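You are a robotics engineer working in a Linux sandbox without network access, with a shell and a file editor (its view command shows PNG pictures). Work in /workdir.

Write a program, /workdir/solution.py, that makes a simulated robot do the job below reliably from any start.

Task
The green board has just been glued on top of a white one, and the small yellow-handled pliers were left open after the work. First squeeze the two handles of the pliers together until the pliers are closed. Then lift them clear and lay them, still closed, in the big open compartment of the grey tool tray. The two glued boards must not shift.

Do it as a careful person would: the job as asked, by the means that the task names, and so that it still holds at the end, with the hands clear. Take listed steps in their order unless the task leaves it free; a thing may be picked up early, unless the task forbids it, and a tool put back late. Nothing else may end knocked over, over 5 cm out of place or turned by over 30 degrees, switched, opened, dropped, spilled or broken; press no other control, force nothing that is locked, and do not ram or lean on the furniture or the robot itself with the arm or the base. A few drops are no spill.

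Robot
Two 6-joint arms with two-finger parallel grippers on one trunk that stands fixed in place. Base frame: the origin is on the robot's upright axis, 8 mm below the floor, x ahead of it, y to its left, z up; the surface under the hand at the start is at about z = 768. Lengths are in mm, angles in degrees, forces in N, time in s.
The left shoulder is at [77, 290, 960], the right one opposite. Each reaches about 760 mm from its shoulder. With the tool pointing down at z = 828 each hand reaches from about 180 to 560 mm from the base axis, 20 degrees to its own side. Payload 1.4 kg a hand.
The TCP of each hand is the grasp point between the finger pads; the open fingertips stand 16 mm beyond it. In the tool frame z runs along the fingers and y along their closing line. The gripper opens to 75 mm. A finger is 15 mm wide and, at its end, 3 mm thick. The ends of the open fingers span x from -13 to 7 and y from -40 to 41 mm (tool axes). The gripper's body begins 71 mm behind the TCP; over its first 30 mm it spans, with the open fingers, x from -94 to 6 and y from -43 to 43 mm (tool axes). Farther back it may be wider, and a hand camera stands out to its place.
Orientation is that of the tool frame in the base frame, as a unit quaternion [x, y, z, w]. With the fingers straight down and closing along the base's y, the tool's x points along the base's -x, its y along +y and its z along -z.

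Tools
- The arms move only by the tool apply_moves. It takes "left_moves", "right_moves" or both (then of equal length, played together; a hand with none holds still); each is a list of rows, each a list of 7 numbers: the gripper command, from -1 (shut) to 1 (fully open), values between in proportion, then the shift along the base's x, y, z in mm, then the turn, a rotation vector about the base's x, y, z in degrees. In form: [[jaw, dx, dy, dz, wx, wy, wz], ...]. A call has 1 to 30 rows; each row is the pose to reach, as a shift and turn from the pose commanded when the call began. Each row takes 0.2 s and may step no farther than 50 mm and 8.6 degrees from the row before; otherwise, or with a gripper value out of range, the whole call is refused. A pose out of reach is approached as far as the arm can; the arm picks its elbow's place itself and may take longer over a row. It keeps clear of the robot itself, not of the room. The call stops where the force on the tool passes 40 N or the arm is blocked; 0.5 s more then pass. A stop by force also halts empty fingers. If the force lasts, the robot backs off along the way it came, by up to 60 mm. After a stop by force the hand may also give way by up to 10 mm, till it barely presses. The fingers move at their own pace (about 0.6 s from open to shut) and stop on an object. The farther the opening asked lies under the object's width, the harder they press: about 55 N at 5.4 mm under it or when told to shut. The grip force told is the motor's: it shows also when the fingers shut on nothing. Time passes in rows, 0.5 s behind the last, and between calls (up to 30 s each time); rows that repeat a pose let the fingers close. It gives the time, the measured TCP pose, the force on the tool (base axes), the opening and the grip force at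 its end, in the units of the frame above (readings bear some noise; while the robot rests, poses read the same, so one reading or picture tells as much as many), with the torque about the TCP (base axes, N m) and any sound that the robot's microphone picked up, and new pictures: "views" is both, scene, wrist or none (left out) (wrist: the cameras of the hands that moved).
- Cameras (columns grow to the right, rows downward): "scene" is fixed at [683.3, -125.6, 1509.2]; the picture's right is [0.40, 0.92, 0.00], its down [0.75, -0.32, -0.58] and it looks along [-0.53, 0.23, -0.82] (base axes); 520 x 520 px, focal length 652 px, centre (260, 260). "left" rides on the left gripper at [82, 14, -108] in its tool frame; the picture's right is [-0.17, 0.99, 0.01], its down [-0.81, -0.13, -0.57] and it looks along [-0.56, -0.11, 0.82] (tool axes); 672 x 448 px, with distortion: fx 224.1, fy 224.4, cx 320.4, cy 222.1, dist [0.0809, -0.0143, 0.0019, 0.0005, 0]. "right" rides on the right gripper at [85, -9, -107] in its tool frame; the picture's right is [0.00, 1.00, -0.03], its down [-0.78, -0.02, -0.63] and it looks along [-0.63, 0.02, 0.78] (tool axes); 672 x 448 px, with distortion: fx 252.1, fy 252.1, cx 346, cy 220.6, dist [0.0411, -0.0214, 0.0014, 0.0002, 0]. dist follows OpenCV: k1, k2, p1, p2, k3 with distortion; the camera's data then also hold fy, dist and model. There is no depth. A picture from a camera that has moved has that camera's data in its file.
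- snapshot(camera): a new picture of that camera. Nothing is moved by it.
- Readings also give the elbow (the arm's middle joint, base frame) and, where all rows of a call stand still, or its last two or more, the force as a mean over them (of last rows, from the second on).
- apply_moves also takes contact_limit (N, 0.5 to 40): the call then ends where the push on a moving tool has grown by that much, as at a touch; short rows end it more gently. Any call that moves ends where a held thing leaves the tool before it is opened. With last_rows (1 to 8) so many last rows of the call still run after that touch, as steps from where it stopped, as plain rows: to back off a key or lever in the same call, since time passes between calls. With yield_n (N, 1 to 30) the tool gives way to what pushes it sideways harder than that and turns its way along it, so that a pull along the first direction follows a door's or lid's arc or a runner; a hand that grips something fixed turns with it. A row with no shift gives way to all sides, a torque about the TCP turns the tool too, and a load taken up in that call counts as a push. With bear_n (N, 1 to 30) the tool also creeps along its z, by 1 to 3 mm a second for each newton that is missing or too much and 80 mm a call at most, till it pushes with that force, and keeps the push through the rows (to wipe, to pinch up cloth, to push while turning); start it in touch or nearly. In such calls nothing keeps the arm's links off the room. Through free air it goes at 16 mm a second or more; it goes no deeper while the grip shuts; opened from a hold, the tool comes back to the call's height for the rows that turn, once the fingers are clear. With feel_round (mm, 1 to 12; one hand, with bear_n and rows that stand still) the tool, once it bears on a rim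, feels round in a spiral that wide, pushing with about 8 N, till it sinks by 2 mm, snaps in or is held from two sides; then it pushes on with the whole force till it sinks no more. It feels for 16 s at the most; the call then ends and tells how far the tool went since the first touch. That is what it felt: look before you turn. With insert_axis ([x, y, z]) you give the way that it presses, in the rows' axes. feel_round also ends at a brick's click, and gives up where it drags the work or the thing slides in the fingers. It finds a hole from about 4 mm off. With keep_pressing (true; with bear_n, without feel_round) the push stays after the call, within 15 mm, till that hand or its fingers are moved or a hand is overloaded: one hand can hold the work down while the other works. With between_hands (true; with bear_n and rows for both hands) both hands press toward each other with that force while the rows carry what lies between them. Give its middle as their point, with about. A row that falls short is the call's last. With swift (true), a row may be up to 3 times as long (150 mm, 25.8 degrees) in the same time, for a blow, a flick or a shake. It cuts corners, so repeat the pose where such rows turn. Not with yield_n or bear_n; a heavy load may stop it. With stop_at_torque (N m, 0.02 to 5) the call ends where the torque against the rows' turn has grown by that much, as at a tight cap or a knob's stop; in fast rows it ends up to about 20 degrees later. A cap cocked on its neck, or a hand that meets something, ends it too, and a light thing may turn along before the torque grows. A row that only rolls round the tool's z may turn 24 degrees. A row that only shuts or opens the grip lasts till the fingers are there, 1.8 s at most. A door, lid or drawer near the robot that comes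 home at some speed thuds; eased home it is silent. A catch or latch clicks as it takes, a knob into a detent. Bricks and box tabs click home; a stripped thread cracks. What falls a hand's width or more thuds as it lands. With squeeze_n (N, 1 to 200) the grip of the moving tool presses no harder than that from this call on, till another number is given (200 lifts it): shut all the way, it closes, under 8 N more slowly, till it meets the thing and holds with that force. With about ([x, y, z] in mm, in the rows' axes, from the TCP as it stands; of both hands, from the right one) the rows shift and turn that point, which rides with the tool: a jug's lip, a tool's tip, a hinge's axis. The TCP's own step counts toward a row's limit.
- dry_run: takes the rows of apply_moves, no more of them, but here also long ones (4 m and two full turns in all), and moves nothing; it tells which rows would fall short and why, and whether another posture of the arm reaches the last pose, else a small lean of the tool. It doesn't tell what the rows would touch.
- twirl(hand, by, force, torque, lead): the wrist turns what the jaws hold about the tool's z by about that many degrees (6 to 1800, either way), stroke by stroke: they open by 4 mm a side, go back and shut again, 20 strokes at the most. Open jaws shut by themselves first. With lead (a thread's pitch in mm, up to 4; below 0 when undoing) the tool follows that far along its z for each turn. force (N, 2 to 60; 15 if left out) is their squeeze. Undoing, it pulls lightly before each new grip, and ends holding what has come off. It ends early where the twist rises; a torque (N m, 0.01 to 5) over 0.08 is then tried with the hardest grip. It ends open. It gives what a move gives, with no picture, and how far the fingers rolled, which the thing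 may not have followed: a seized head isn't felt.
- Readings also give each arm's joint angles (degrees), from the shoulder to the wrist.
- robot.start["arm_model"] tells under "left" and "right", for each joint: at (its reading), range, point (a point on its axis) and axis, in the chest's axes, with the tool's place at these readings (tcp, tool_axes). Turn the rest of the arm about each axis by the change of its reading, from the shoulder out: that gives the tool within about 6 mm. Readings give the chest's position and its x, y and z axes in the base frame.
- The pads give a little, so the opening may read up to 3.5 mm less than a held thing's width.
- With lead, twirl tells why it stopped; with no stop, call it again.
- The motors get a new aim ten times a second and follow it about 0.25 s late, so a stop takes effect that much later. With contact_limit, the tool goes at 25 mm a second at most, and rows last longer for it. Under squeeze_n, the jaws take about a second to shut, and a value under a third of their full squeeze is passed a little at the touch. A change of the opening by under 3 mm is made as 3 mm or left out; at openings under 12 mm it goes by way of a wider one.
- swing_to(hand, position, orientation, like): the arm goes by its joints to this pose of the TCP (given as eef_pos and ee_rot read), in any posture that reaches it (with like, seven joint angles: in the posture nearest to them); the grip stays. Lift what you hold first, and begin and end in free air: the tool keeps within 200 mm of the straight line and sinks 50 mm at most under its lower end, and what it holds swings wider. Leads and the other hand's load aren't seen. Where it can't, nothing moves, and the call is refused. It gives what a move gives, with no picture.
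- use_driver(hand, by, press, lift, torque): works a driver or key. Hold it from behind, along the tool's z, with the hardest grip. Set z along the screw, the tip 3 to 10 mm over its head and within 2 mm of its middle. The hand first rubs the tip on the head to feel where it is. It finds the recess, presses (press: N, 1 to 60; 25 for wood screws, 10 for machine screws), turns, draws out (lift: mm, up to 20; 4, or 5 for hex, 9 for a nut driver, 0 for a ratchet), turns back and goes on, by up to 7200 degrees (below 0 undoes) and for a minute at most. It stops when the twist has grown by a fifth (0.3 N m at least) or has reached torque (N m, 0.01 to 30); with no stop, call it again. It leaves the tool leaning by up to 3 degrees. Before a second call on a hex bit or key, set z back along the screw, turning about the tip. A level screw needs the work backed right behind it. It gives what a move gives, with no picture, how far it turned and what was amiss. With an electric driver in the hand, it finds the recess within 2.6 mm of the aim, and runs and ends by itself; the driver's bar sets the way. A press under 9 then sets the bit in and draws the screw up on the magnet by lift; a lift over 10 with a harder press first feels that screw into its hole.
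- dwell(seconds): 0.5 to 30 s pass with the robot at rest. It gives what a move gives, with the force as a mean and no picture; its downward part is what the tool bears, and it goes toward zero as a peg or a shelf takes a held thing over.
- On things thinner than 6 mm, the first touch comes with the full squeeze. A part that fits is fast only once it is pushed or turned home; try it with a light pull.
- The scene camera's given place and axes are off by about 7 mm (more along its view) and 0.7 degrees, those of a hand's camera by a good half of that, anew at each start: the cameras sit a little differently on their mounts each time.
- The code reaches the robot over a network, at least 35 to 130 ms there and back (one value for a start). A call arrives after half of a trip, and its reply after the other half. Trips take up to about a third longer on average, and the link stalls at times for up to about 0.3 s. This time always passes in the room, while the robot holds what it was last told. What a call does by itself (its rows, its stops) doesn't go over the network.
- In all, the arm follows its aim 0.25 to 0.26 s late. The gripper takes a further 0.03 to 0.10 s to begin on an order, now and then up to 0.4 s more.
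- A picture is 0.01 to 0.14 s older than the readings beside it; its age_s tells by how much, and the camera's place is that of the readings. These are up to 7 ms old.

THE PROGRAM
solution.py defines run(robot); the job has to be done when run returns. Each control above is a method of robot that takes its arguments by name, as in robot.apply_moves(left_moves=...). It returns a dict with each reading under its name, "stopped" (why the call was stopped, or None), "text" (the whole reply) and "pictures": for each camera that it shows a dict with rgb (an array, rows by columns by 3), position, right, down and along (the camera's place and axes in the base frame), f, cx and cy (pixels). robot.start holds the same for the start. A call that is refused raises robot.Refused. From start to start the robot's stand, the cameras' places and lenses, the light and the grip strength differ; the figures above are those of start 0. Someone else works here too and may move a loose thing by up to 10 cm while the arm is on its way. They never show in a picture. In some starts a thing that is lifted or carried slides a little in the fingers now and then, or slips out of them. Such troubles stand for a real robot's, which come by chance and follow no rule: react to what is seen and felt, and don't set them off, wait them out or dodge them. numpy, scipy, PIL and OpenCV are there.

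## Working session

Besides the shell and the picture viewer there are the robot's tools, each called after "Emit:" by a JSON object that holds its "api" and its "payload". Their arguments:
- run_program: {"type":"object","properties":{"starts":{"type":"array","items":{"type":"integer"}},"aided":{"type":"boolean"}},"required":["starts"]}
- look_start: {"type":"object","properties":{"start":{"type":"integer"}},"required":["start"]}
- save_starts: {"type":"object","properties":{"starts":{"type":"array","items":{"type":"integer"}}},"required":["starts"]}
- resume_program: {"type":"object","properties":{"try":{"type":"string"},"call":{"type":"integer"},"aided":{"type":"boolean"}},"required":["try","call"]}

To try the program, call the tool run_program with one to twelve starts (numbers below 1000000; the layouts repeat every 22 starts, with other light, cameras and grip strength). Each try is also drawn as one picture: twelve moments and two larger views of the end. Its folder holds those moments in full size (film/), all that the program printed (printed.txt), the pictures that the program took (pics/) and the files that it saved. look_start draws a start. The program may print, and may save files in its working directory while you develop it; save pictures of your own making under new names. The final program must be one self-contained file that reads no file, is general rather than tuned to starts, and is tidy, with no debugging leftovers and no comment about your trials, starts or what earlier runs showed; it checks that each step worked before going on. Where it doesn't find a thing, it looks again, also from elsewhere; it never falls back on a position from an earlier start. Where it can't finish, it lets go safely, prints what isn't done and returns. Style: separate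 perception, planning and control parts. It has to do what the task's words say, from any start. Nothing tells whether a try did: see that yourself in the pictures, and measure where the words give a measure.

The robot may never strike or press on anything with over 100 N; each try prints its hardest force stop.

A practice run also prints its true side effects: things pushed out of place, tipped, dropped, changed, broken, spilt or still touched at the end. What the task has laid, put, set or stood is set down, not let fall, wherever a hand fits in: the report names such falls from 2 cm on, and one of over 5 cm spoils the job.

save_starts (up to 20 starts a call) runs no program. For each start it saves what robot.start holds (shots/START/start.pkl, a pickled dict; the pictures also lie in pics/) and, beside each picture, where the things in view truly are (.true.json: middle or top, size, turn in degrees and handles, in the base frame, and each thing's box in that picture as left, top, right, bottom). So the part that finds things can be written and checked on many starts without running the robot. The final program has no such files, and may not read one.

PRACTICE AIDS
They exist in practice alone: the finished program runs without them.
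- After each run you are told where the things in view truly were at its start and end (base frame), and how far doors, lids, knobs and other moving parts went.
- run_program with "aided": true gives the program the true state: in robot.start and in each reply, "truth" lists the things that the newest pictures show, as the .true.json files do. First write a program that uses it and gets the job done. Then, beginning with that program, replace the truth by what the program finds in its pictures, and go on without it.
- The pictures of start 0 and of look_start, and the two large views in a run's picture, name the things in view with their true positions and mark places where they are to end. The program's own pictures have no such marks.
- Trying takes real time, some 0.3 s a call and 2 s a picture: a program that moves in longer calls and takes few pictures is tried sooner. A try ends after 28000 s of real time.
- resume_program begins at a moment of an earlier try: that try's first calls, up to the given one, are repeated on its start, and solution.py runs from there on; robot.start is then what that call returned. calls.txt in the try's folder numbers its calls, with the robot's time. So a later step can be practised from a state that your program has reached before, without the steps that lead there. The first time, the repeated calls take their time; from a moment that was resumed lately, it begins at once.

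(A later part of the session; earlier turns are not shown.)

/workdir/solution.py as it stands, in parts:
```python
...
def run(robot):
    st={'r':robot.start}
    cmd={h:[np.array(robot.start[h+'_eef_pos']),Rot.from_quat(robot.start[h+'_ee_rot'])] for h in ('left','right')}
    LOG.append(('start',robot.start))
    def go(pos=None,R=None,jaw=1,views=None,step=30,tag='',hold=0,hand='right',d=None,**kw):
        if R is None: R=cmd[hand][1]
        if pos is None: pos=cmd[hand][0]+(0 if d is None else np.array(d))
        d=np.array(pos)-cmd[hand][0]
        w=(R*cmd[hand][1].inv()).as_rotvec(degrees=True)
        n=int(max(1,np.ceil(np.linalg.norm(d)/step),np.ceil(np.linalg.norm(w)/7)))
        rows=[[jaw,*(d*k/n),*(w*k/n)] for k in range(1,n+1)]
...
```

```bash
cd /workdir && head -32 runs/004_start0/printed.txt
```

```text
left away 2.2 z 1001.1 err [ 2.5 -0.4  1.1] [0.5 0.  0.3] [2.8, -0.3, 1.9] [ -8.8  -4.8 104.4  80.3  90.5  -8.5]  
h120 4.5 z 920.0 err [ 0.8 -0.3  4. ] [ 0.6 -0.5 -0.3] [-6.8, -5.5, -2.5] [ 34.6  46.2  53.5  79.6  89.9 -27.1]  
still 5.3 z 920.1 err [ 1.  -0.1  4.1] [ 0.6 -0.5 -0.3] [-4.9, -3.8, -1.1] [ 34.6  46.2  53.5  79.6  89.9 -27.1]  
still 6.1 z 920.1 err [ 0.9 -0.1  4.1] [ 0.6 -0.5 -0.3] [-5.3, -3.6, -1.0] [ 34.6  46.2  53.5  79.6  89.9 -27.1]  
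still 6.8 z 920.1 err [ 0.9 -0.1  4.1] [ 0.6 -0.5 -0.3] [-4.9, -3.7, -1.4] [ 34.6  46.2  53.5  79.6  89.9 -27.1]  
dn40 7.8 z 880.9 err [ 0.4 -0.5  4.9] [ 0.4 -0.4 -0.2] [-2.1, -3.1, -0.1] [ 34.7  46.3  62.2  70.9  89.9 -27.2]  
still 8.6 z 881.0 err [ 0.4 -0.6  5. ] [ 0.4 -0.3 -0.2] [-0.3, 0.6, 1.5] [ 34.6  46.3  62.2  71.   89.9 -27.2]  
still 9.3 z 881.0 err [ 0.4 -0.6  5. ] [ 0.4 -0.3 -0.2] [-0.2, 0.3, 1.6] [ 34.6  46.3  62.2  71.   89.9 -27.2]  
still 10.1 z 881.0 err [ 0.4 -0.6  5. ] [ 0.4 -0.3 -0.2] [-0.2, 0.1, 0.6] [ 34.6  46.3  62.2  71.   89.9 -27.2]  
still 12.8 z 881.0 err [ 0.4 -0.6  5. ] [ 0.4 -0.3 -0.2] [-0.4, 0.2, 1.4] [ 34.6  46.3  62.2  71.   89.9 -27.2]  
jaw0 14.2 z 881.0 err [ 0.4 -0.7  5. ] [ 0.4 -0.3 -0.2] [0.3, 0.9, 0.8] [ 34.6  46.3  62.2  71.   89.9 -27.1]  
jaw1 15.6 z 881.0 err [ 0.6 -0.7  5. ] [ 0.4 -0.4  0. ] [0.7, 0.8, 0.7] [ 34.6  46.3  62.2  71.   89.9 -27.4]  
dn2 16.3 z 878.5 err [ 0.2 -0.5  4.5] [ 0.4 -0.4  0.1] [1.1, 0.5, 1.1] [ 34.7  46.3  62.8  70.4  89.9 -27.4]  
dn2 17.1 z 877.5 err [0.5 0.1 5.5] [ 0.6 -0.5  0.1] [3.2, 1.9, 2.3] [ 34.7  46.3  63.   70.   89.9 -27.4]  
dn2 17.9 z 876.0 err [0.6 0.4 6. ] [ 0.6 -0.5  0.1] [-0.1, 0.6, 2.3] [ 34.7  46.3  63.3  69.6  89.9 -27.4]  
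dn2 18.6 z 873.8 err [0.5 0.2 5.8] [ 0.5 -0.6  0.1] [0.9, 0.7, 2.0] [ 34.7  46.3  63.7  69.2  89.9 -27.4]  
dn2 19.4 z 872.3 err [1.2 0.4 6.3] [ 0.5 -0.6  0.1] [-0.5, -0.7, 2.6] [ 34.7  46.5  63.8  68.9  89.9 -27.4]  
dn2 20.2 z 870.8 err [1.8 1.2 6.8] [ 0.7 -0.7  0.1] [-0.4, -0.5, 0.7] [ 34.7  46.6  63.8  68.6  89.9 -27.4]  
dn2 21.0 z 865.7 err [-0.3  0.   3.7] [0.3 0.  0.1] [-7.3, -5.5, -0.8] [ 34.8  47.1  64.3  68.4  89.8 -27.3]  
dn2 21.7 z 865.7 err [1.  0.9 5.7] [ 0.4 -0.3  0.1] [1.5, -0.3, 1.4] [ 34.8  47.1  64.3  68.1  89.9 -27.3]  
still 24.5 z 865.7 err [1.  0.9 5.7] [ 0.4 -0.3  0.1] [0.3, 0.2, 1.5] [ 34.8  47.1  64.3  68.1  89.9 -27.3]  
jaw0 26.1 z 864.8 err [1.2 0.9 4.8] [ 0.4 -0.4  0.1] [0.6, 0.7, 1.4] [ 34.8  47.1  64.5  67.9  89.9 -27.3]  
jaw1 27.4 z 864.1 err [0.9 0.8 4.1] [ 0.4 -0.4  0.1] [1.7, 0.9, 1.2] [ 34.8  47.1  64.6  67.7  89.9 -27.3]  
up2 28.2 z 864.2 err [0.7 0.6 2.2] [ 0.4 -0.3  0.1] [0.2, 0.0, -0.3] [ 34.8  47.1  64.6  67.8  89.9 -27.3]  
up2 28.9 z 864.3 err [0.5 0.5 0.3] [ 0.4 -0.3  0.1] [-1.3, -0.9, -0.5] [ 34.8  47.1  64.6  67.8  89.9 -27.3]  
up2 29.7 z 864.9 err [-0.7 -0.7 -1.1] [0.1 0.1 0.1] [-7.1, -6.3, -1.2] [ 34.8  47.1  64.5  68.3  89.9 -27.3]  
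up2 30.5 z 865.3 err [-1.6 -0.9 -2.7] [-0.   0.3  0.1] [-2.7, -2.5, -1.0] [ 34.8  47.1  64.5  68.6  89.9 -27.3]  
up2 31.2 z 868.1 err [-0.3  0.1 -1.9] [ 0.2 -0.   0.1] [-2.0, -2.1, -2.2] [ 34.8  47.1  63.8  69.   89.9 -27.3]  
up2 32.0 z 869.6 err [-0.3 -0.1 -2.4] [0.1 0.1 0.1] [-2.6, -1.1, -1.1] [ 34.8  47.1  63.5  69.4  89.9 -27.3]  
up2 32.8 z 872.6 err [-0.4 -0.1 -1.4] [0.1 0.1 0.1] [-3.8, -2.7, -0.4] [ 34.8  47.1  62.9  70.   89.9 -27.4]  
up2 33.5 z 874.5 err [-0.2 -0.2 -1.5] [0.1 0.1 0.1] [-1.6, -1.9, -1.9] [ 34.8  47.   62.5  70.5  89.9 -27.4]  
up2 34.3 z 874.4 err [-0.8 -0.6 -3.6] [-0.   0.3  0.1] [-1.6, -0.4, -1.2] [ 34.8  47.   62.5  70.7  89.9 -27.4]  
```

```bash
cd /workdir && mkdir -p dev && cat > dev/lib0.py <<'EOF'
import numpy as np, cv2, pickle, json
from scipy.spatial.transform import Rotation as Rot
from scipy.optimize import least_squares
from scipy.ndimage import map_coordinates
def pose(R,t):
    T=np.eye(4);T[:3,:3]=R;T[:3,3]=t;return T
def inv(T): return np.linalg.inv(T)
def apply(T,p): return np.asarray(p)@T[:3,:3].T+T[:3,3]
def flat(p,yaw): return pose(Rot.from_euler('z',yaw,degrees=True).as_matrix(),p)
def twist(x): return pose(Rot.from_rotvec(x[3:6],degrees=True).as_matrix(),x[:3])
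class View:
    def __init__(s,p):
        s.rgb=p['rgb']; R=Rot.from_matrix(np.c_[p['right'],p['down'],p['along']]).as_matrix()
        s.T=pose(R,p['position'])
        s.K=np.array([[p['f'],0,p['cx']-.5],[0,p.get('fy',p['f']),p['cy']-.5],[0,0,1]]); s.dist=np.array(p.get('dist',np.zeros(5)),float)
    def pix(s,pc): return cv2.projectPoints(np.asarray(pc,float).reshape(-1,1,3),np.zeros(3),np.zeros(3),s.K,s.dist)[0].reshape(-1,2)
    def project(s,p): return s.pix(apply(inv(s.T),p))
    def rays(s,uv):
        n=cv2.undistortPointsIter(np.asarray(uv,float).reshape(-1,1,2),s.K,s.dist,None,None,(3,30,1e-6)).reshape(-1,2)
        return np.c_[n,np.ones(len(n))]
def tool(r,h='right'): return pose(Rot.from_quat(r[h+'_ee_rot']).as_matrix(),r[h+'_eef_pos'])
def truth(l): return {t['name']+('_top' if 'top' in t else ''):t for t in l}
def shot(s):
    d=pickle.load(open(f'/workdir/shots/{s}/start.pkl','rb'));l=[]
    for c in ['scene','left','right']: l+=json.load(open(f'/workdir/shots/{s}/pics/000_{c}.true.json'))['things']
    return d,truth(l)
def fit_board(v,B):
    """B board(top centre)->camera"""
    rgb=v.rgb.astype(np.float32); blue=rgb[:,:,2]
    green=(rgb[:,:,1]-blue)/(rgb[:,:,1]+5)
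    for rng in (24,12,5,3,3):
        c=inv(B)[:3,3]; P=[];D=[]
        for ax,sg in ((0,1),(0,-1),(1,1),(1,-1)):
            half=(60,50); z=-12 if c[ax]*sg>half[ax] else 0
            for u in np.linspace(-1,1,30)*(half[1-ax]-6):
                p=np.zeros(3);p[ax]=sg*half[ax];p[1-ax]=u;p[2]=z;P.append(p)
                d=np.zeros(3);d[1-ax]=1;D.append(d)
        P=np.array(P);D=np.array(D)
        uv=v.pix(apply(B,P)); t=v.pix(apply(B,P+D))-uv; n=np.c_[t[:,1],-t[:,0]];n/=np.linalg.norm(n,axis=1)[:,None]
        n*=np.sign(((uv-v.pix(B[:3,3]))*n).sum(1))[:,None]
        s=np.arange(-rng-3,rng+3.01,.25); q=uv[:,None]+s[None,:,None]*n[:,None]
        b=map_coordinates(cv2.GaussianBlur(blue,(0,0),.7),[q[...,1],q[...,0]],order=3,mode='nearest'); g=map_coordinates(green,[q[...,1],q[...,0]],order=1,mode='nearest')
        gr=np.gradient(b,axis=1)[:,12:-12]; ok=(g[:,:-24]-g[:,24:]>0.1)
        sc=gr*ok; k=sc.argmax(1); good=sc.max(1)>2
        m=uv+n*s[12+k][:,None]
        f=lambda x:((v.pix(apply(B@twist(x),P[good]))-m[good])*n[good]).sum(1)
        r=least_squares(f,np.zeros(6),loss='cauchy',f_scale=max(.4,rng/8)); B=B@twist(r.x)
    return B,good.sum(),np.median(np.abs(r.fun))
EOF
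cat > dev/a1.py <<'EOF'
from lib0 import *
np.set_printoptions(precision=1,suppress=True,linewidth=200)
L=pickle.load(open('/workdir/runs/003_start0/log.pkl','rb'))
g=truth(L[0][1]['truth'])['green printed cover']; W=flat(np.array(g['centre'])+[0,0,6],g['yaw'])
def rep(tag,r,W,h='right'):
    v=View(r['pictures'][h]); B,n,e=fit_board(v,inv(v.T)@W)
    C=W@inv(B); E=C@inv(v.T); tcp=np.array(r[h+'_eef_pos'])
    print(tag,n,round(e,2),'cam',C[:3,3]-v.T[:3,3],'tcp',apply(E,tcp)-tcp,'rot',Rot.from_matrix(E[:3,:3]).as_rotvec(degrees=True))
for tag,r in L[:11]:
    if 'right' in r['pictures']: rep(tag,r,W)
for s in range(1,24):
    d,T=shot(s); g=T['green printed cover']; W=flat(np.array(g['centre'])+[0,0,6],g['yaw'])
    try: rep(s,d,W)
    except Exception as e: print(s,e)
EOF
cd dev && python3 a1.py
```

```text
start 109 0.02 cam [-9.1  0.8 -1.3] tcp [-8.2 -4.  -0.9] rot [-1.1 -0.4 -1.8]
h160 120 0.01 cam [ 0.9 -6.1  0.6] tcp [ 2.5 -8.7 -0.7] rot [-0.7  0.5 -1.9]
h110 120 0.0 cam [ 0.3 -5.7  0.8] tcp [ 2.1 -8.6 -0.7] rot [-1.   0.4 -1.9]
h70 120 0.0 cam [-0.  -4.6  1. ] tcp [ 1.7 -7.9 -0.8] rot [-1.2  0.4 -1.8]
h45 115 0.01 cam [-0.  -4.4  1. ] tcp [ 1.4 -7.8 -1. ] rot [-1.3  0.5 -1.7]
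half 111 0.0 cam [-0.6 -5.2  0.7] tcp [ 1.2 -8.5 -1. ] rot [-1.2  0.3 -1.8]
shut 111 0.01 cam [-0.8 -4.1  0.2] tcp [ 0.9 -7.1 -1.4] rot [-1.1  0.2 -1.6]
up70 120 0.0 cam [ 0.4 -4.3  0.1] tcp [ 2.  -7.7 -1.8] rot [-1.2  0.4 -1.8]
pitch20 100 0.02 cam [-1.7 -6.  -1.5] tcp [ 0.  -8.2 -3.4] rot [-0.6  1.  -1.6]
yaw0 116 0.03 cam [-6.2 -1.4 -2.6] tcp [-5.  -4.8 -1.8] rot [-0.7 -0.6 -1.4]
1 108 0.02 cam [-10.6  -8.8   6.8] tcp [-7.5 -3.   9.7] rot [ 0.7 -2.   3.3]
2 120 0.0 cam [-4.9 -5.4  6.2] tcp [-4.5  0.5  7.4] rot [-1.2 -1.1  5.6]
3 104 0.01 cam [-7.3 -5.6  2. ] tcp [-8.1 -4.3  1.6] rot [-1.2  0.1  2.6]
4 103 0.02 cam [-12.7  10.   -7.6] tcp [-6.8  1.9 -3. ] rot [-1.2 -3.3 -4.2]
5 106 0.2 cam [ 1.4 -1.5 -0.2] tcp [-2.  -0.7 -2.5] rot [0.1 1.8 0.5]
6 110 0.04 cam [-18.4  -4.   -4.2] tcp [-9.6  3.3  3.7] rot [ 2.5 -5.   1.8]
7 119 0.02 cam [-9.8 -2.4  9. ] tcp [-10.1  -5.6   8.4] rot [-1.   0.2 -0.8]
8 120 0.22 cam [22.5  2.6  2.8] tcp [15.1 -1.1 -2.5] rot [-1.4  3.9 -0.8]
9 120 0.03 cam [-2.5 -2.2  3. ] tcp [-0.4  1.   5.1] rot [ 2.7 -1.  -1.3]
10 120 0.02 cam [ 3.9 -6.3 -4.1] tcp [-1.3 -3.4 -7.7] rot [1.1 2.7 0.6]
11 116 0.01 cam [-6.   4.  -2.3] tcp [-3.   4.7  0.1] rot [ 1.6 -1.5 -1.6]
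12 113 0.01 cam [-11.8  -0.9  -7.1] tcp [-7.1  2.8 -3.2] rot [ 3.1 -2.4 -1.4]
13 113 0.02 cam [-8.1 -2.7 -5.9] tcp [-2.1 -0.4 -0.5] rot [-1.  -3.8  2.7]
14 110 0.01 cam [-0.8 -9.   7.6] tcp [-4.3 -7.6  5.1] rot [ 0.9  1.9 -0.3]
15 114 0.01 cam [-3.1  1.9 -4.7] tcp [-0.6  3.8 -2.6] rot [ 1.7 -1.3 -1. ]
16 100 0.02 cam [-12.   -0.1   3.5] tcp [-7.4 -1.9  6.8] rot [-0.2 -2.4 -1. ]
17 117 0.01 cam [-7.7 -8.7 13.5] tcp [-10.8  -7.3  11.4] rot [-2.4  1.2  4.1]
18 117 0.01 cam [  4.8 -10.1   1.7] tcp [ 2.  -4.7 -0. ] rot [-0.9  1.2  5. ]
19 106 0.01 cam [-8.3 -0.2  0.2] tcp [-4.  -0.5  3.5] rot [ 0.8 -2.4 -1.2]
20 120 0.02 cam [-4.2 -7.5  0.6] tcp [-5.  -0.5  1.2] rot [1.9 0.  2.4]
21 107 0.01 cam [-5.7  3.6  6.6] tcp [-3.7  1.6  8. ] rot [ 1.6 -0.9 -3.5]
22 120 0.03 cam [-9.9  7.5 -3.1] tcp [-7.8  1.8 -1.6] rot [-1.7 -1.1 -1.8]
23 120 0.01 cam [-17.4   0.6  -7.7] tcp [-11.7   5.   -2.8] rot [-0.1 -3.4  3.2]
```

```bash
cd /workdir/dev && cat > a2.py <<'EOF'
from lib0 import *
np.set_printoptions(precision=1,suppress=True,linewidth=200)
ims=[]
for s in (0,2,14,28,39,26):
    d,T=shot(s); v=View(d['pictures']['right']); H=tool(d)
    row=[]
    for sg in (-1,1):
        pts=np.array([[x,sg*y,16] for x in (-13,0,7) for y in (37.5,40.5)]+[[0,sg*37.5,0]])
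        uv=v.project(apply(H,pts)); c=np.round(uv[2]).astype(int)
        im=cv2.resize(v.rgb[c[1]-20:c[1]+40,c[0]-25:c[0]+25,::-1],None,fx=7,fy=7,interpolation=cv2.INTER_CUBIC)
        im=(255*(im/255.)**.6).astype(np.uint8)
        for q in uv: cv2.circle(im,tuple(((q-c+[25.5,20.5])*7).astype(int).tolist()),2,(0,0,255),-1)
        row.append(im)
    ims.append(np.hstack(row))
cv2.imwrite('../tmp/z.png',np.vstack([np.hstack(ims[i:i+2]) for i in (0,2,4)]))
M=[]
for s in range(40):
    d,T=shot(s); v=View(d['pictures']['right']); m=inv(tool(d))@v.T; M.append([*m[:3,3],np.degrees(np.arcsin(-m[0,2])),v.K[0,0],v.K[1,2],v.project(apply(tool(d),[[0,0,16]]))[0,1]])
M=np.array(M);print(M.min(0),M.max(0),M.mean(0))
EOF
python3 a2.py; cd ..; cat > solution.py <<'EOF'
import numpy as np, pickle
from scipy.spatial.transform import Rotation as Rot
LOG=[]
def down(yaw,pitch=0):
    return (Rot.from_euler('z',yaw,degrees=True)*Rot.from_euler('y',180-pitch,degrees=True))
def run(robot):
    st={'r':robot.start}
    cmd={h:[np.array(robot.start[h+'_eef_pos']),Rot.from_quat(robot.start[h+'_ee_rot'])] for h in ('left','right')}
    LOG.append(('start',robot.start))
    def go(pos=None,R=None,jaw=1,views=None,step=30,tag='',hold=0,hand='right',d=None,**kw):
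        if R is None: R=cmd[hand][1]
        if pos is None: pos=cmd[hand][0]+(0 if d is None else np.array(d))
        d=np.array(pos)-cmd[hand][0]
        w=(R*cmd[hand][1].inv()).as_rotvec(degrees=True)
        n=int(max(1,np.ceil(np.linalg.norm(d)/step),np.ceil(np.linalg.norm(w)/7)))
        rows=[[jaw,*(d*k/n),*(w*k/n)] for k in range(1,n+1)]
        rows+= [rows[-1]]*hold
        kw[hand+'_moves']=[[float(x) for x in q] for q in rows]
        if views: kw['views']=views
        r=robot.apply_moves(**kw); st['r']=r; LOG.append((tag,r))
        cmd[hand]=[np.array(pos,float),R]
        e=(R*Rot.from_quat(r[hand+'_ee_rot']).inv()).as_rotvec(degrees=True)
        print(tag,r['time_s'],'z',r[hand+'_eef_pos'][2],'err',np.round(np.array(r[hand+'_eef_pos'])-pos,1),np.round(-e,1),r[hand+'_wrist_force'],r[hand+'_opening'],r['stopped'] or '',[k for k in r if 'reach' in k] or '')
    go([300,-110,900],down(0),tag='pose',views='wrist')
    go([300,40,840],down(-90,50),tag='left look',hand='left',views='wrist')
    go([300,-20,850],down(-90,70),tag='left look',hand='left',views='wrist')
    go(jaw=-1,tag='shut',hold=3,views='wrist')
    go([300,-60,860],down(-90,70),tag='left look',hand='left',views='wrist')
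    pickle.dump(LOG,open('log.pkl','wb'))
EOF
sed -i 's/go(\[300,-110,900\]/go([300,-110,990]/; s/\[300,40,840\]/[300,40,950]/; s/\[300,-20,850\]/[300,-20,970]/; s/\[300,-60,860\]/[300,-45,980]/' solution.py
```

```text
[  76.4  -14.9 -109.2   32.7  185.1  211.5  178.9] [  87.4   -2.1 -101.8   42.4  298.1  236.9  231.1] [  80.9   -7.8 -106.    37.5  226.4  222.8  206.8]
```

View /workdir/tmp/z.png

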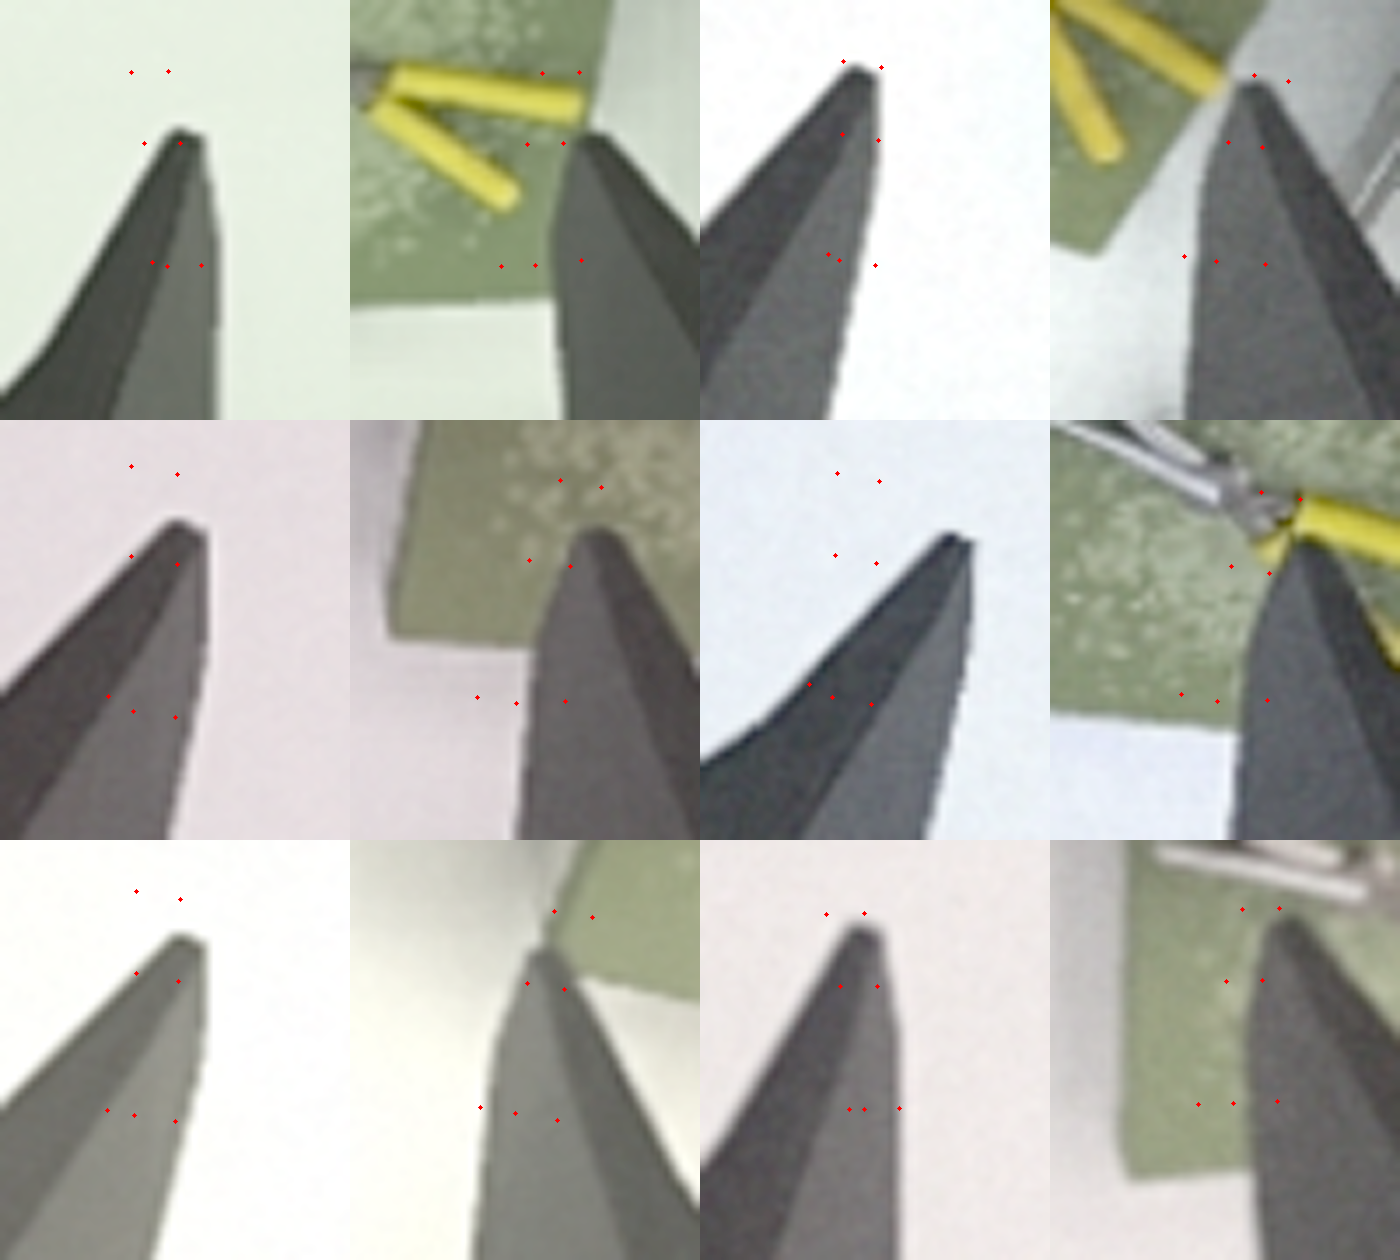

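Emit:
{"api": "run_program", "payload": {"starts": [3], "aided": true}}

```text
start 3: the program ran to its end; ended at 9 s after 5 calls; force stops 0; side effects: none; picture: runs/005_start3/film.png
truly, at the start (base frame, mm): small pliers middle [417.0, -161.0, 792.0], turned 175.0 degrees; pliers handle middle [412.0, -150.0, 793.0], turned to -0.0 degrees (shut -16.0, open 3.0); grey tool tray top [365.0, 76.0, 767.0], turned 175.0 degrees; green printed cover middle [417.0, -161.0, 782.0], turned 175.0 degrees; white printed plaque middle [417.0, -161.0, 770.0], turned 175.0 degrees; grey tool tray middle [384.0, 41.0, 777.0], turned 175.0 degrees; blue screwdriver middle [422.0, 68.0, 775.0], turned 175.0 degrees; crochet hook middle [503.0, 148.0, 767.0], turned 175.0 degrees; white yarn skein middle [562.0, -7.0, 803.0], turned -16.0 degrees; white yarn length middle [572.0, 151.0, 771.0]; yarn end middle [599.0, -69.0, 770.0]; white printed bracket middle [662.0, -343.0, 786.0], turned 175.0 degrees; tweezer leg middle [636.0, 49.0, 768.0], turned to -0.0 degrees (shut 0.0, open 6.0)
truly, at the end (base frame, mm): small pliers middle [417.0, -161.0, 792.0], turned 175.0 degrees; pliers handle middle [412.0, -150.0, 793.0], turned to -0.0 degrees (shut -16.0, open 3.0); grey tool tray top [365.0, 76.0, 767.0], turned 175.0 degrees; green printed cover middle [417.0, -161.0, 782.0], turned 175.0 degrees; white printed plaque middle [417.0, -161.0, 770.0], turned 175.0 degrees; grey tool tray middle [384.0, 41.0, 777.0], turned 175.0 degrees; blue screwdriver middle [422.0, 68.0, 775.0], turned 175.0 degrees; white yarn skein middle [562.0, -7.0, 803.0], turned -16.0 degrees; crochet hook middle [503.0, 148.0, 767.0], turned 175.0 degrees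; white yarn length middle [572.0, 151.0, 771.0]
truly, parts that move: pliers handle turns from -16 (shut) to 3 (open) degrees: -0 at the start, -0 to -0 on the way, -0 at the end; tweezer leg turns from 0 (shut) to 6 (open) degrees: -0 at the start, -0 to -0 on the way, -0 at the end
pose 1.7 z 989.5 err [-1.5 -1.2 -0.5] [ 0.1 -0.1  0.3] [-5.7, -4.7, -3.5] 75.1  
left look 5.2 z 950.0 err [0.1 0.1 0. ] [0.2 0.1 0.2] [2.0, -1.8, 2.0] 75.1  
left look 6.6 z 973.2 err [ 2.6 -0.6  3.2] [-0.1 -0.7  0.7] [1.9, 0.9, 3.3] 75.1  
shut 8.4 z 990.3 err [-1.  -1.1  0.3] [ 0.   0.  -0.1] [-2.4, -1.7, -1.3] 0.0  
left look 9.2 z 978.5 err [-2.2  0.6 -1.5] [ 0.   0.2 -0.1] [-3.9, 2.5, -1.2] 75.1
```

```bash
cd /workdir/dev && cat > a3.py <<'EOF'
from lib0 import *
L=pickle.load(open('/workdir/runs/005_start3/log.pkl','rb'))
ims=[]
for i in (3,5):
    r=L[i][1]; v=View(r['pictures']['left']); H=tool(r)
    y=r['right_opening']/2
    pts=np.array([[x,y,z] for x in (-20,-10,0,10) for z in (16,6,-4,-14)])
    uv=v.project(apply(H,pts)); c=np.round(uv.mean(0)).astype(int)
    im=cv2.resize(v.rgb[c[1]-90:c[1]+70,c[0]-80:c[0]+80,::-1],None,fx=4,fy=4,interpolation=cv2.INTER_CUBIC)
    im=(255*(im/255.)**.6).astype(np.uint8)
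    for q in uv: cv2.circle(im,tuple(((q-c+[80.5,90.5])*4).astype(int).tolist()),2,(0,0,255),-1)
    ims.append(im[::-1,::-1])
cv2.imwrite('../tmp/z.png',np.hstack(ims))
EOF
python3 a3.py
```

```text
(no output)
```

View /workdir/tmp/z.png

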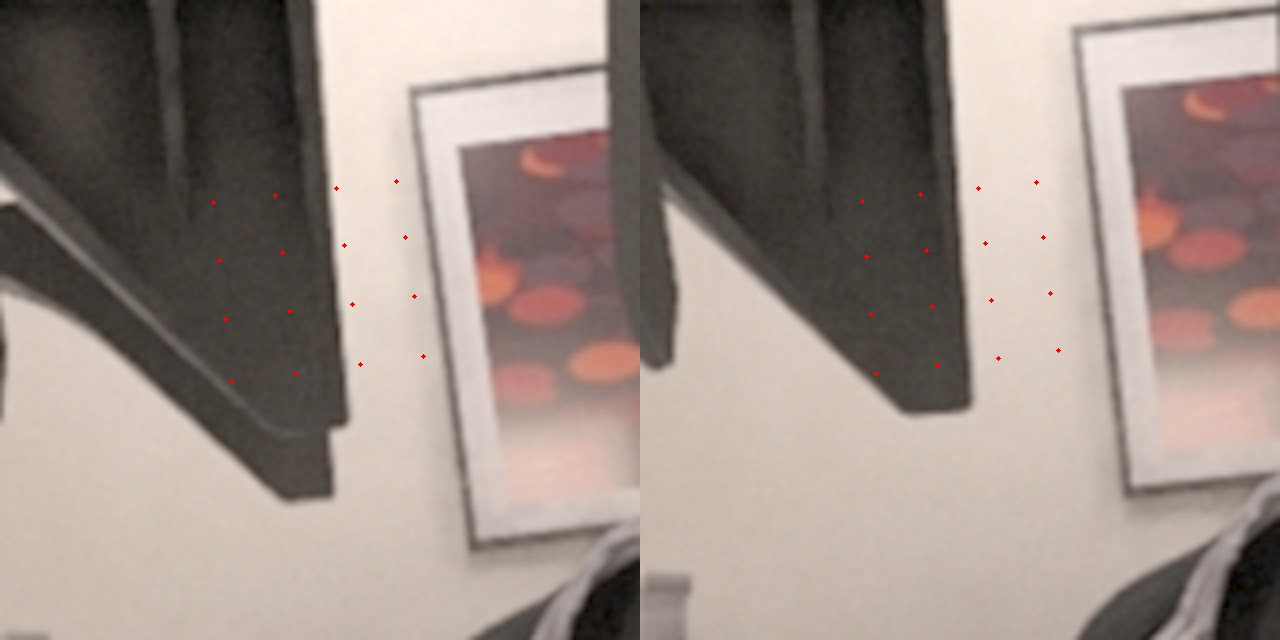

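```bash
cd /workdir/dev && cat >> lib0.py <<'EOF'
def topdown(v,M,hx,hy,res,z=0):
    """M: frame->camera. image: columns = +x, rows = +y"""
    xs=np.arange(-hx,hx+1e-6,res);ys=np.arange(-hy,hy+1e-6,res);X,Y=np.meshgrid(xs,ys)
    uv=v.pix(apply(M,np.c_[X.ravel(),Y.ravel(),np.full(X.size,z)])).astype(np.float32).reshape(*X.shape,2)
    return cv2.remap(v.rgb,uv[...,0],uv[...,1],cv2.INTER_CUBIC)
def grid(im,hx,hy,res,step=20):
    im=np.ascontiguousarray(im[:,:,::-1])
    for x in range(-int(hx//step)*step,int(hx)+1,step):
        u=int(round((x+hx)/res)); cv2.putText(im,str(x),(u-8,12),0,.4,(0,0,255),1)
        for y in range(-int(hy//step)*step,int(hy)+1,step):
            w=int(round((y+hy)/res)); cv2.circle(im,(u,w),1,(0,0,255),-1); cv2.putText(im,str(y),(0,w+4),0,.4,(0,0,255),1)
    return im
EOF
cat > a4.py <<'EOF'
from lib0 import *
res=.25
def get(s):
    d,T=shot(s); t=T['grey tool tray']; k=(t['size'][0]+t['size'][1])/(180+202)
    v=View(d['pictures']['scene']); W=flat([*t['centre'][:2],t['foot_top_z'][1]],t['yaw']+180); W[:3,:3]*=k
    c=apply(inv(W),v.T[:3,3])
    return topdown(v,inv(v.T)@W,105,115,res),c[:2]/c[2], apply(inv(W),T['grey tool tray_top']['top']),T['grey tool tray_top']['size'][0]/k, apply(inv(W),T['blue screwdriver']['centre'])
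def hp(im):
    g=np.log(im.astype(np.float32).mean(2)+10); return cv2.GaussianBlur(g,(0,0),3)-cv2.GaussianBlur(g,(0,0),25)
D={s:get(s) for s in range(40)}
print(np.mean([d[2] for d in D.values()],0),np.mean([d[3] for d in D.values()]),np.min([d[4] for d in D.values()],0),np.max([d[4] for d in D.values()],0))
out=[]
for ref,grp in ((22,[s for s in D if D[s][1][0]>.35 and D[s][1][0]<.7 and abs(D[s][1][1])<.35]),(28,[s for s in D if D[s][1][1]>.45 and D[s][1][0]<.55])):
    R=hp(D[ref][0]);acc=[]
    for s in grp:
        I=hp(D[s][0]); sh,_=cv2.phaseCorrelate(cv2.GaussianBlur(R,(0,0),5),cv2.GaussianBlur(I,(0,0),5))
        m=cv2.matchTemplate(cv2.copyMakeBorder(I,90,90,90,90,0),R,cv2.TM_CCORR); l=cv2.minMaxLoc(m)[3]
        A=np.array([[1,0,l[0]-90],[0,1,l[1]-90]],np.float32)
        cc,A=cv2.findTransformECC(R,I,A,cv2.MOTION_AFFINE,(3,50,1e-5))
        acc.append((A,D[s][0]))
    Am=np.vstack([np.mean([a for a,_ in acc],0),[0,0,1]])
    ims=[cv2.warpAffine(im,a@np.linalg.inv(Am),im.shape[1::-1],flags=cv2.INTER_CUBIC|cv2.WARP_INVERSE_MAP,borderMode=cv2.BORDER_REPLICATE) for a,im in acc]
    print(grp,np.mean([D[s][1] for s in grp],0))
    out.append(grid(np.mean(ims,0).astype(np.uint8),105,115,res))
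cv2.imwrite('../tmp/z.png',np.hstack(out))
L=pickle.load(open('/workdir/runs/003_start0/log.pkl','rb'))
T=truth(L[0][1]['truth']);g=T['green printed cover']; W=flat(np.array(g['centre'])+[0,0,6],g['yaw'])
out=[]
for i in (5,10):
    v=View(L[i][1]['pictures']['right']); B,n,e=fit_board(v,inv(v.T)@W)
    P=flat(np.array(T['pliers handle']['pivot'])+[0,0,-.5],62)
    out.append(grid(topdown(v,B@inv(W)@P,65,25,.125),65,25,.125,10))
cv2.imwrite('../tmp/r.png',np.vstack(out))
EOF
python3 a4.py
```

```text
[-21.43856585  31.48756574 -22.31532101] 118.11930433577507 [ 25.45820155  26.60566342 -14.58015267] [ 35.31891602  33.67501439 -13.06842105]
[0, 6, 13, 17, 19, 21, 22, 23, 26, 33, 38] [ 0.51360224 -0.10007228]
[2, 3, 7, 8, 10, 11, 18, 27, 28, 29] [0.32456404 0.82582577]
```

View /workdir/tmp/z.png

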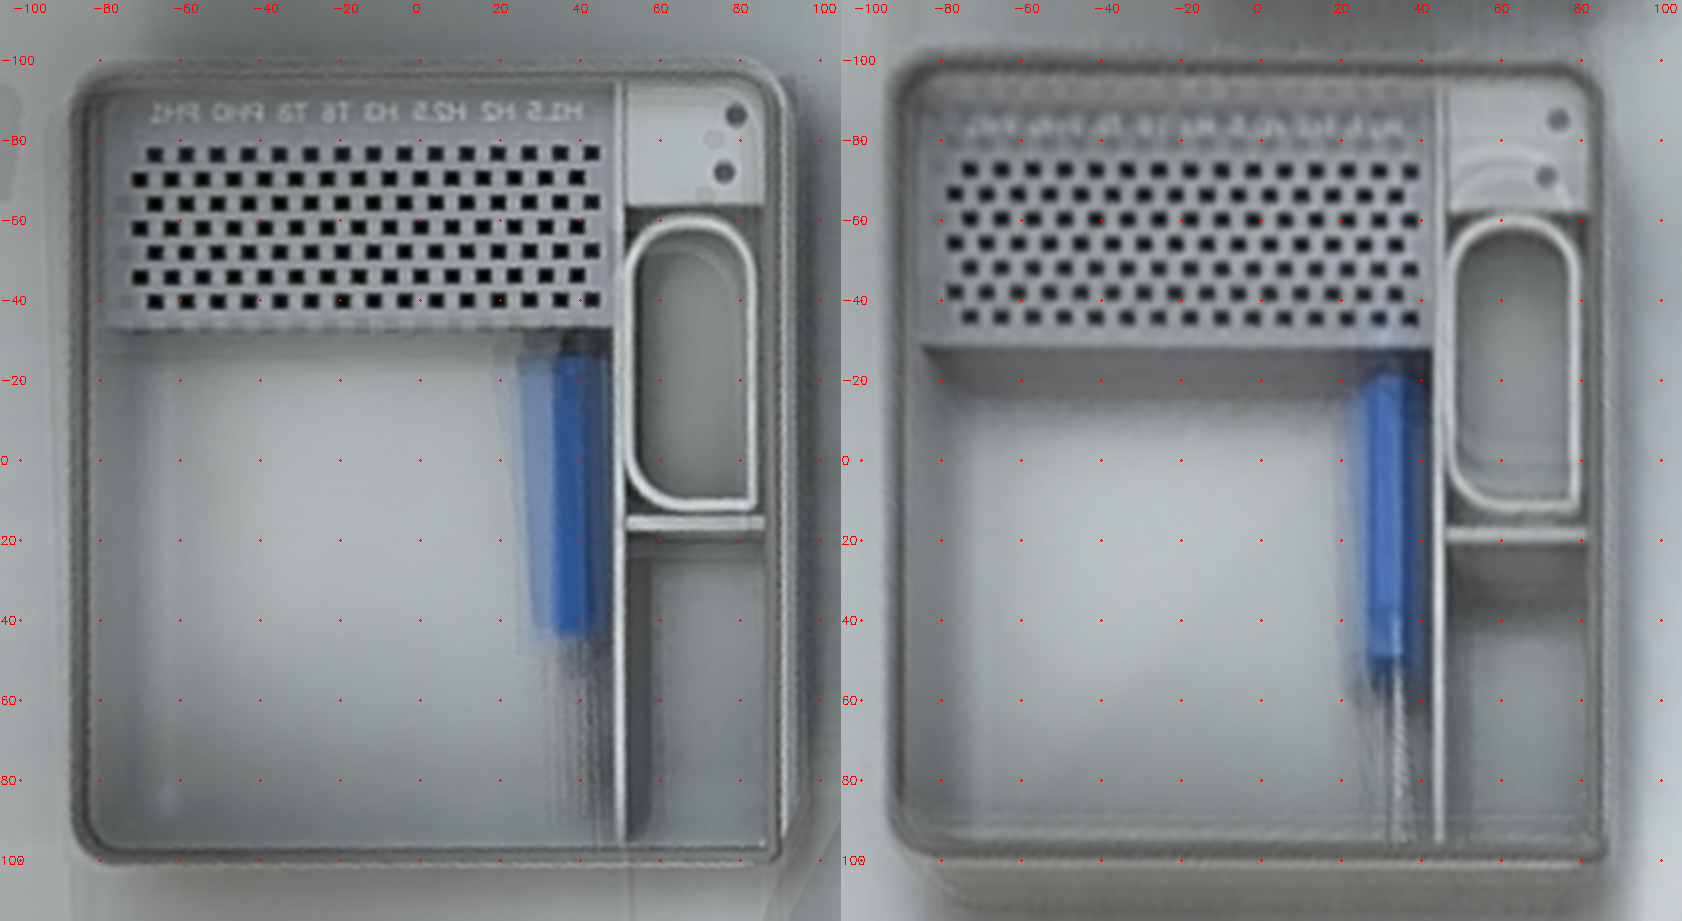

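View /workdir/tmp/r.png

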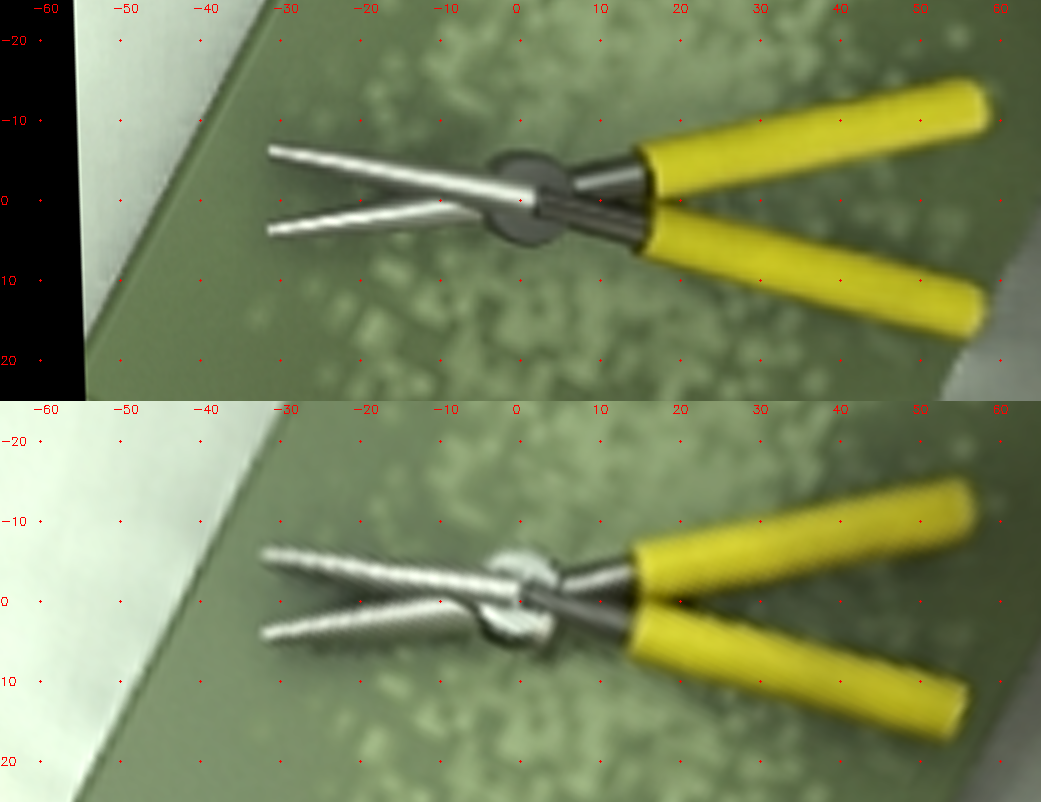

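```bash
cd /workdir/dev && cat > a5.py <<'EOF'
from lib0 import *
np.set_printoptions(precision=2,suppress=True,linewidth=200)
def model(sh,w):
    X0,tL,tR,sL,sR,X1,bs,dy=sh; P=[];D=[];O=[];lab=[]
    for sg,t,s in ((-1,tL,sL),(1,tR,sR)):
        y=w/2+dy
        for u in np.linspace(4,24,12): P.append([X0,sg*(y+t+s*u),16-u]);D.append([0,sg*s,-1]);O.append([0,sg,0]);lab.append(0)
        for u in np.linspace(.35,.65,4): P.append([X0,sg*(y+t*u),16]);D.append([0,1,0]);O.append([1,0,0]);lab.append(1)
        for u in np.linspace(.25,.75,5): P.append([X0+(X1-X0)*u,sg*y,16]);D.append([1,0,0]);O.append([0,-sg,0]);lab.append(2)
        for u in np.linspace(3,18,12): P.append([X1-u,sg*y,16-bs*u]);D.append([1,0,bs]);O.append([0,-sg,0]);lab.append(3)
    return np.array(P),np.array(D),np.array(O),np.array(lab)
def measure(v,M,P,D,O,rng):
    g=cv2.GaussianBlur(v.rgb.astype(np.float32).mean(2),(0,0),.6)
    uv=v.pix(apply(M,P)); t=v.pix(apply(M,P+D))-uv; n=np.c_[t[:,1],-t[:,0]];n/=np.linalg.norm(n,axis=1)[:,None]
    n*=np.sign(((v.pix(apply(M,P+O))-uv)*n).sum(1))[:,None]
    s=np.arange(-rng,rng+.01,.05); q=uv[:,None]+s[None,:,None]*n[:,None]
    b=map_coordinates(g,[q[...,1],q[...,0]],order=3,mode='nearest'); gr=np.gradient(b,axis=1)*20
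    k=gr.argmax(1); return uv+n*s[k][:,None],n,gr.max(1)>15
sh=np.array([5.5,3,3,.3,.3,-6,1,0.])
items=[]
for s in range(40):
    d,T=shot(s)
    for h in ('right','left'):
        v=View(d['pictures'][h]); items.append(dict(tag=(s,h),vs=[(v,d[h+'_opening'])],M=inv(v.T)@tool(d,h),x=np.zeros(7)))
L=pickle.load(open('/workdir/runs/003_start0/log.pkl','rb'))
items[0]['vs']+= [(View(L[i][1]['pictures']['right']),L[i][1]['right_opening']) for i in (6,)]
print(items[0]['vs'][1][1])
sig=np.array([4,4,4,.3,.3,.3,.3])
def res(it,x,sh):
    out=[]
    for (v,w),(m,n,g) in zip(it['vs'],it['m']):
        out.append((((v.pix(apply(it['M']@twist(x),model(sh,w)[0]))-m)*n).sum(1)+x[6])[g])
    return np.concatenate(out+[.15*x/sig])
for it in items:  # coarse
    v,w=it['vs'][0];P,D,O,_=model(sh,w); g=cv2.GaussianBlur(np.log(v.rgb.mean(2)+10),(0,0),1)
    a=v.pix(apply(it['M'],P+1.3*O));b=v.pix(apply(it['M'],P-1.3*O))
    best=max((np.mean(map_coordinates(g,(a+[i,j]).T[::-1],order=1)-map_coordinates(g,(b+[i,j]).T[::-1],order=1)),i,j) for i in range(-16,17) for j in range(-16,17,2))
    it['x'][:3]=it['M'][:3,:3].T@np.array([best[1],best[2],0])*145/v.K[0,0]
for rng in (4,2,2,1.5,1.5):
    A=np.zeros((8,8));bb=np.zeros(8)
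    for it in items:
        it['m']=[measure(v,it['M']@twist(it['x']),*model(sh,w)[:3],rng) for v,w in it['vs']]
        r=least_squares(lambda x:res(it,x,sh),it['x'],loss='cauchy',f_scale=.4); it['x']=r.x; it['r']=r.fun[:-7]
        f0=r.fun; W=1/(1+(f0/.4)**2); W[-7:]=1
        Jx=np.array([(res(it,r.x+e*1e-4,sh)-f0)/1e-4 for e in np.eye(7)]).T; Js=np.array([(res(it,r.x,sh+e*1e-4)-f0)/1e-4 for e in np.eye(8)]).T
        Pm=np.diag(W)-(W[:,None]*Jx)@np.linalg.inv(Jx.T@(W[:,None]*Jx))@(Jx.T*W)
        A+=Js.T@Pm@Js;bb+=Js.T@Pm@f0
    sh=sh-np.linalg.solve(A+1e-4*np.eye(8),bb); print(sh,np.median(np.concatenate([np.abs(it['r']) for it in items])))
print('sd',.15*np.sqrt(np.diag(np.linalg.inv(A))))
X=np.array([it['x'] for it in items]); print(X[::2].mean(0),X[1::2].mean(0),X.std(0),np.abs(X).max(0)); print(X[:8])
print(np.median([it['r'] for it in items if len(it['r'])==66],0))
EOF
time python3 a5.py
```

```text
38.0
[ 5.05  2.38  2.51  0.2   0.2  -6.2   1.17  0.09] 0.24002899909050157
[ 4.58  2.8   2.82  0.17  0.18 -6.44  1.13  0.27] 0.1127778021974605
[ 4.84  2.72  2.75  0.18  0.18 -6.68  1.21  0.25] 0.07745168980225246
[ 4.78  2.72  2.74  0.18  0.18 -6.86  1.24  0.27] 0.07872523644704704
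[ 4.84  2.71  2.73  0.18  0.18 -6.9   1.25  0.24] 0.08091469595031249
sd [0.46 0.03 0.03 0.   0.   0.46 0.   0.04]
[-1.01  0.16  0.33  0.03 -0.14 -0.02 -0.06] [ 0.98 -0.13  1.16  0.09  0.17 -0.1  -0.11] [3.17 2.41 3.91 0.72 0.9  0.44 0.25] [ 8.66  5.96 10.52  4.79  5.42  2.5   1.47]
[[-2.34  2.5  -1.79 -0.22 -0.13 -0.    0.05]
 [-4.16  5.96 10.52 -0.18  0.35 -0.11 -0.  ]
 [-3.57  0.92  6.01  0.09  0.06 -0.23 -0.06]
 [ 0.47  0.03 -0.22  0.29 -0.38 -0.28 -0.09]
 [ 0.08 -0.35  2.81 -0.04 -0.05  0.09 -0.02]
 [-0.1  -0.23 -0.56 -0.15  0.03  0.35 -0.04]
 [-2.77  1.23 -1.76  0.13 -0.22  0.29  0.01]
 [ 2.53  1.05 -1.05 -0.16 -0.41  0.21 -0.02]]
[ 0.03  0.01  0.01  0.    0.01  0.02 -0.01 -0.   -0.   -0.01  0.    0.    0.19  0.07 -0.05 -0.11  0.02  0.    0.02 -0.03 -0.01  0.08  0.05 -0.01 -0.03 -0.11 -0.12 -0.15 -0.12 -0.02  0.12  0.18  0.37
 -0.03 -0.02 -0.   -0.   -0.04 -0.01  0.02 -0.   -0.01  0.01  0.02  0.01  0.14  0.03 -0.04 -0.08 -0.06 -0.05  0.01 -0.02 -0.01  0.16  0.06 -0.03  0.03 -0.07 -0.14 -0.15 -0.1  -0.04  0.03  0.18  0.24]
real	0m13.652s
user	0m13.667s
sys	0m0.132s
```

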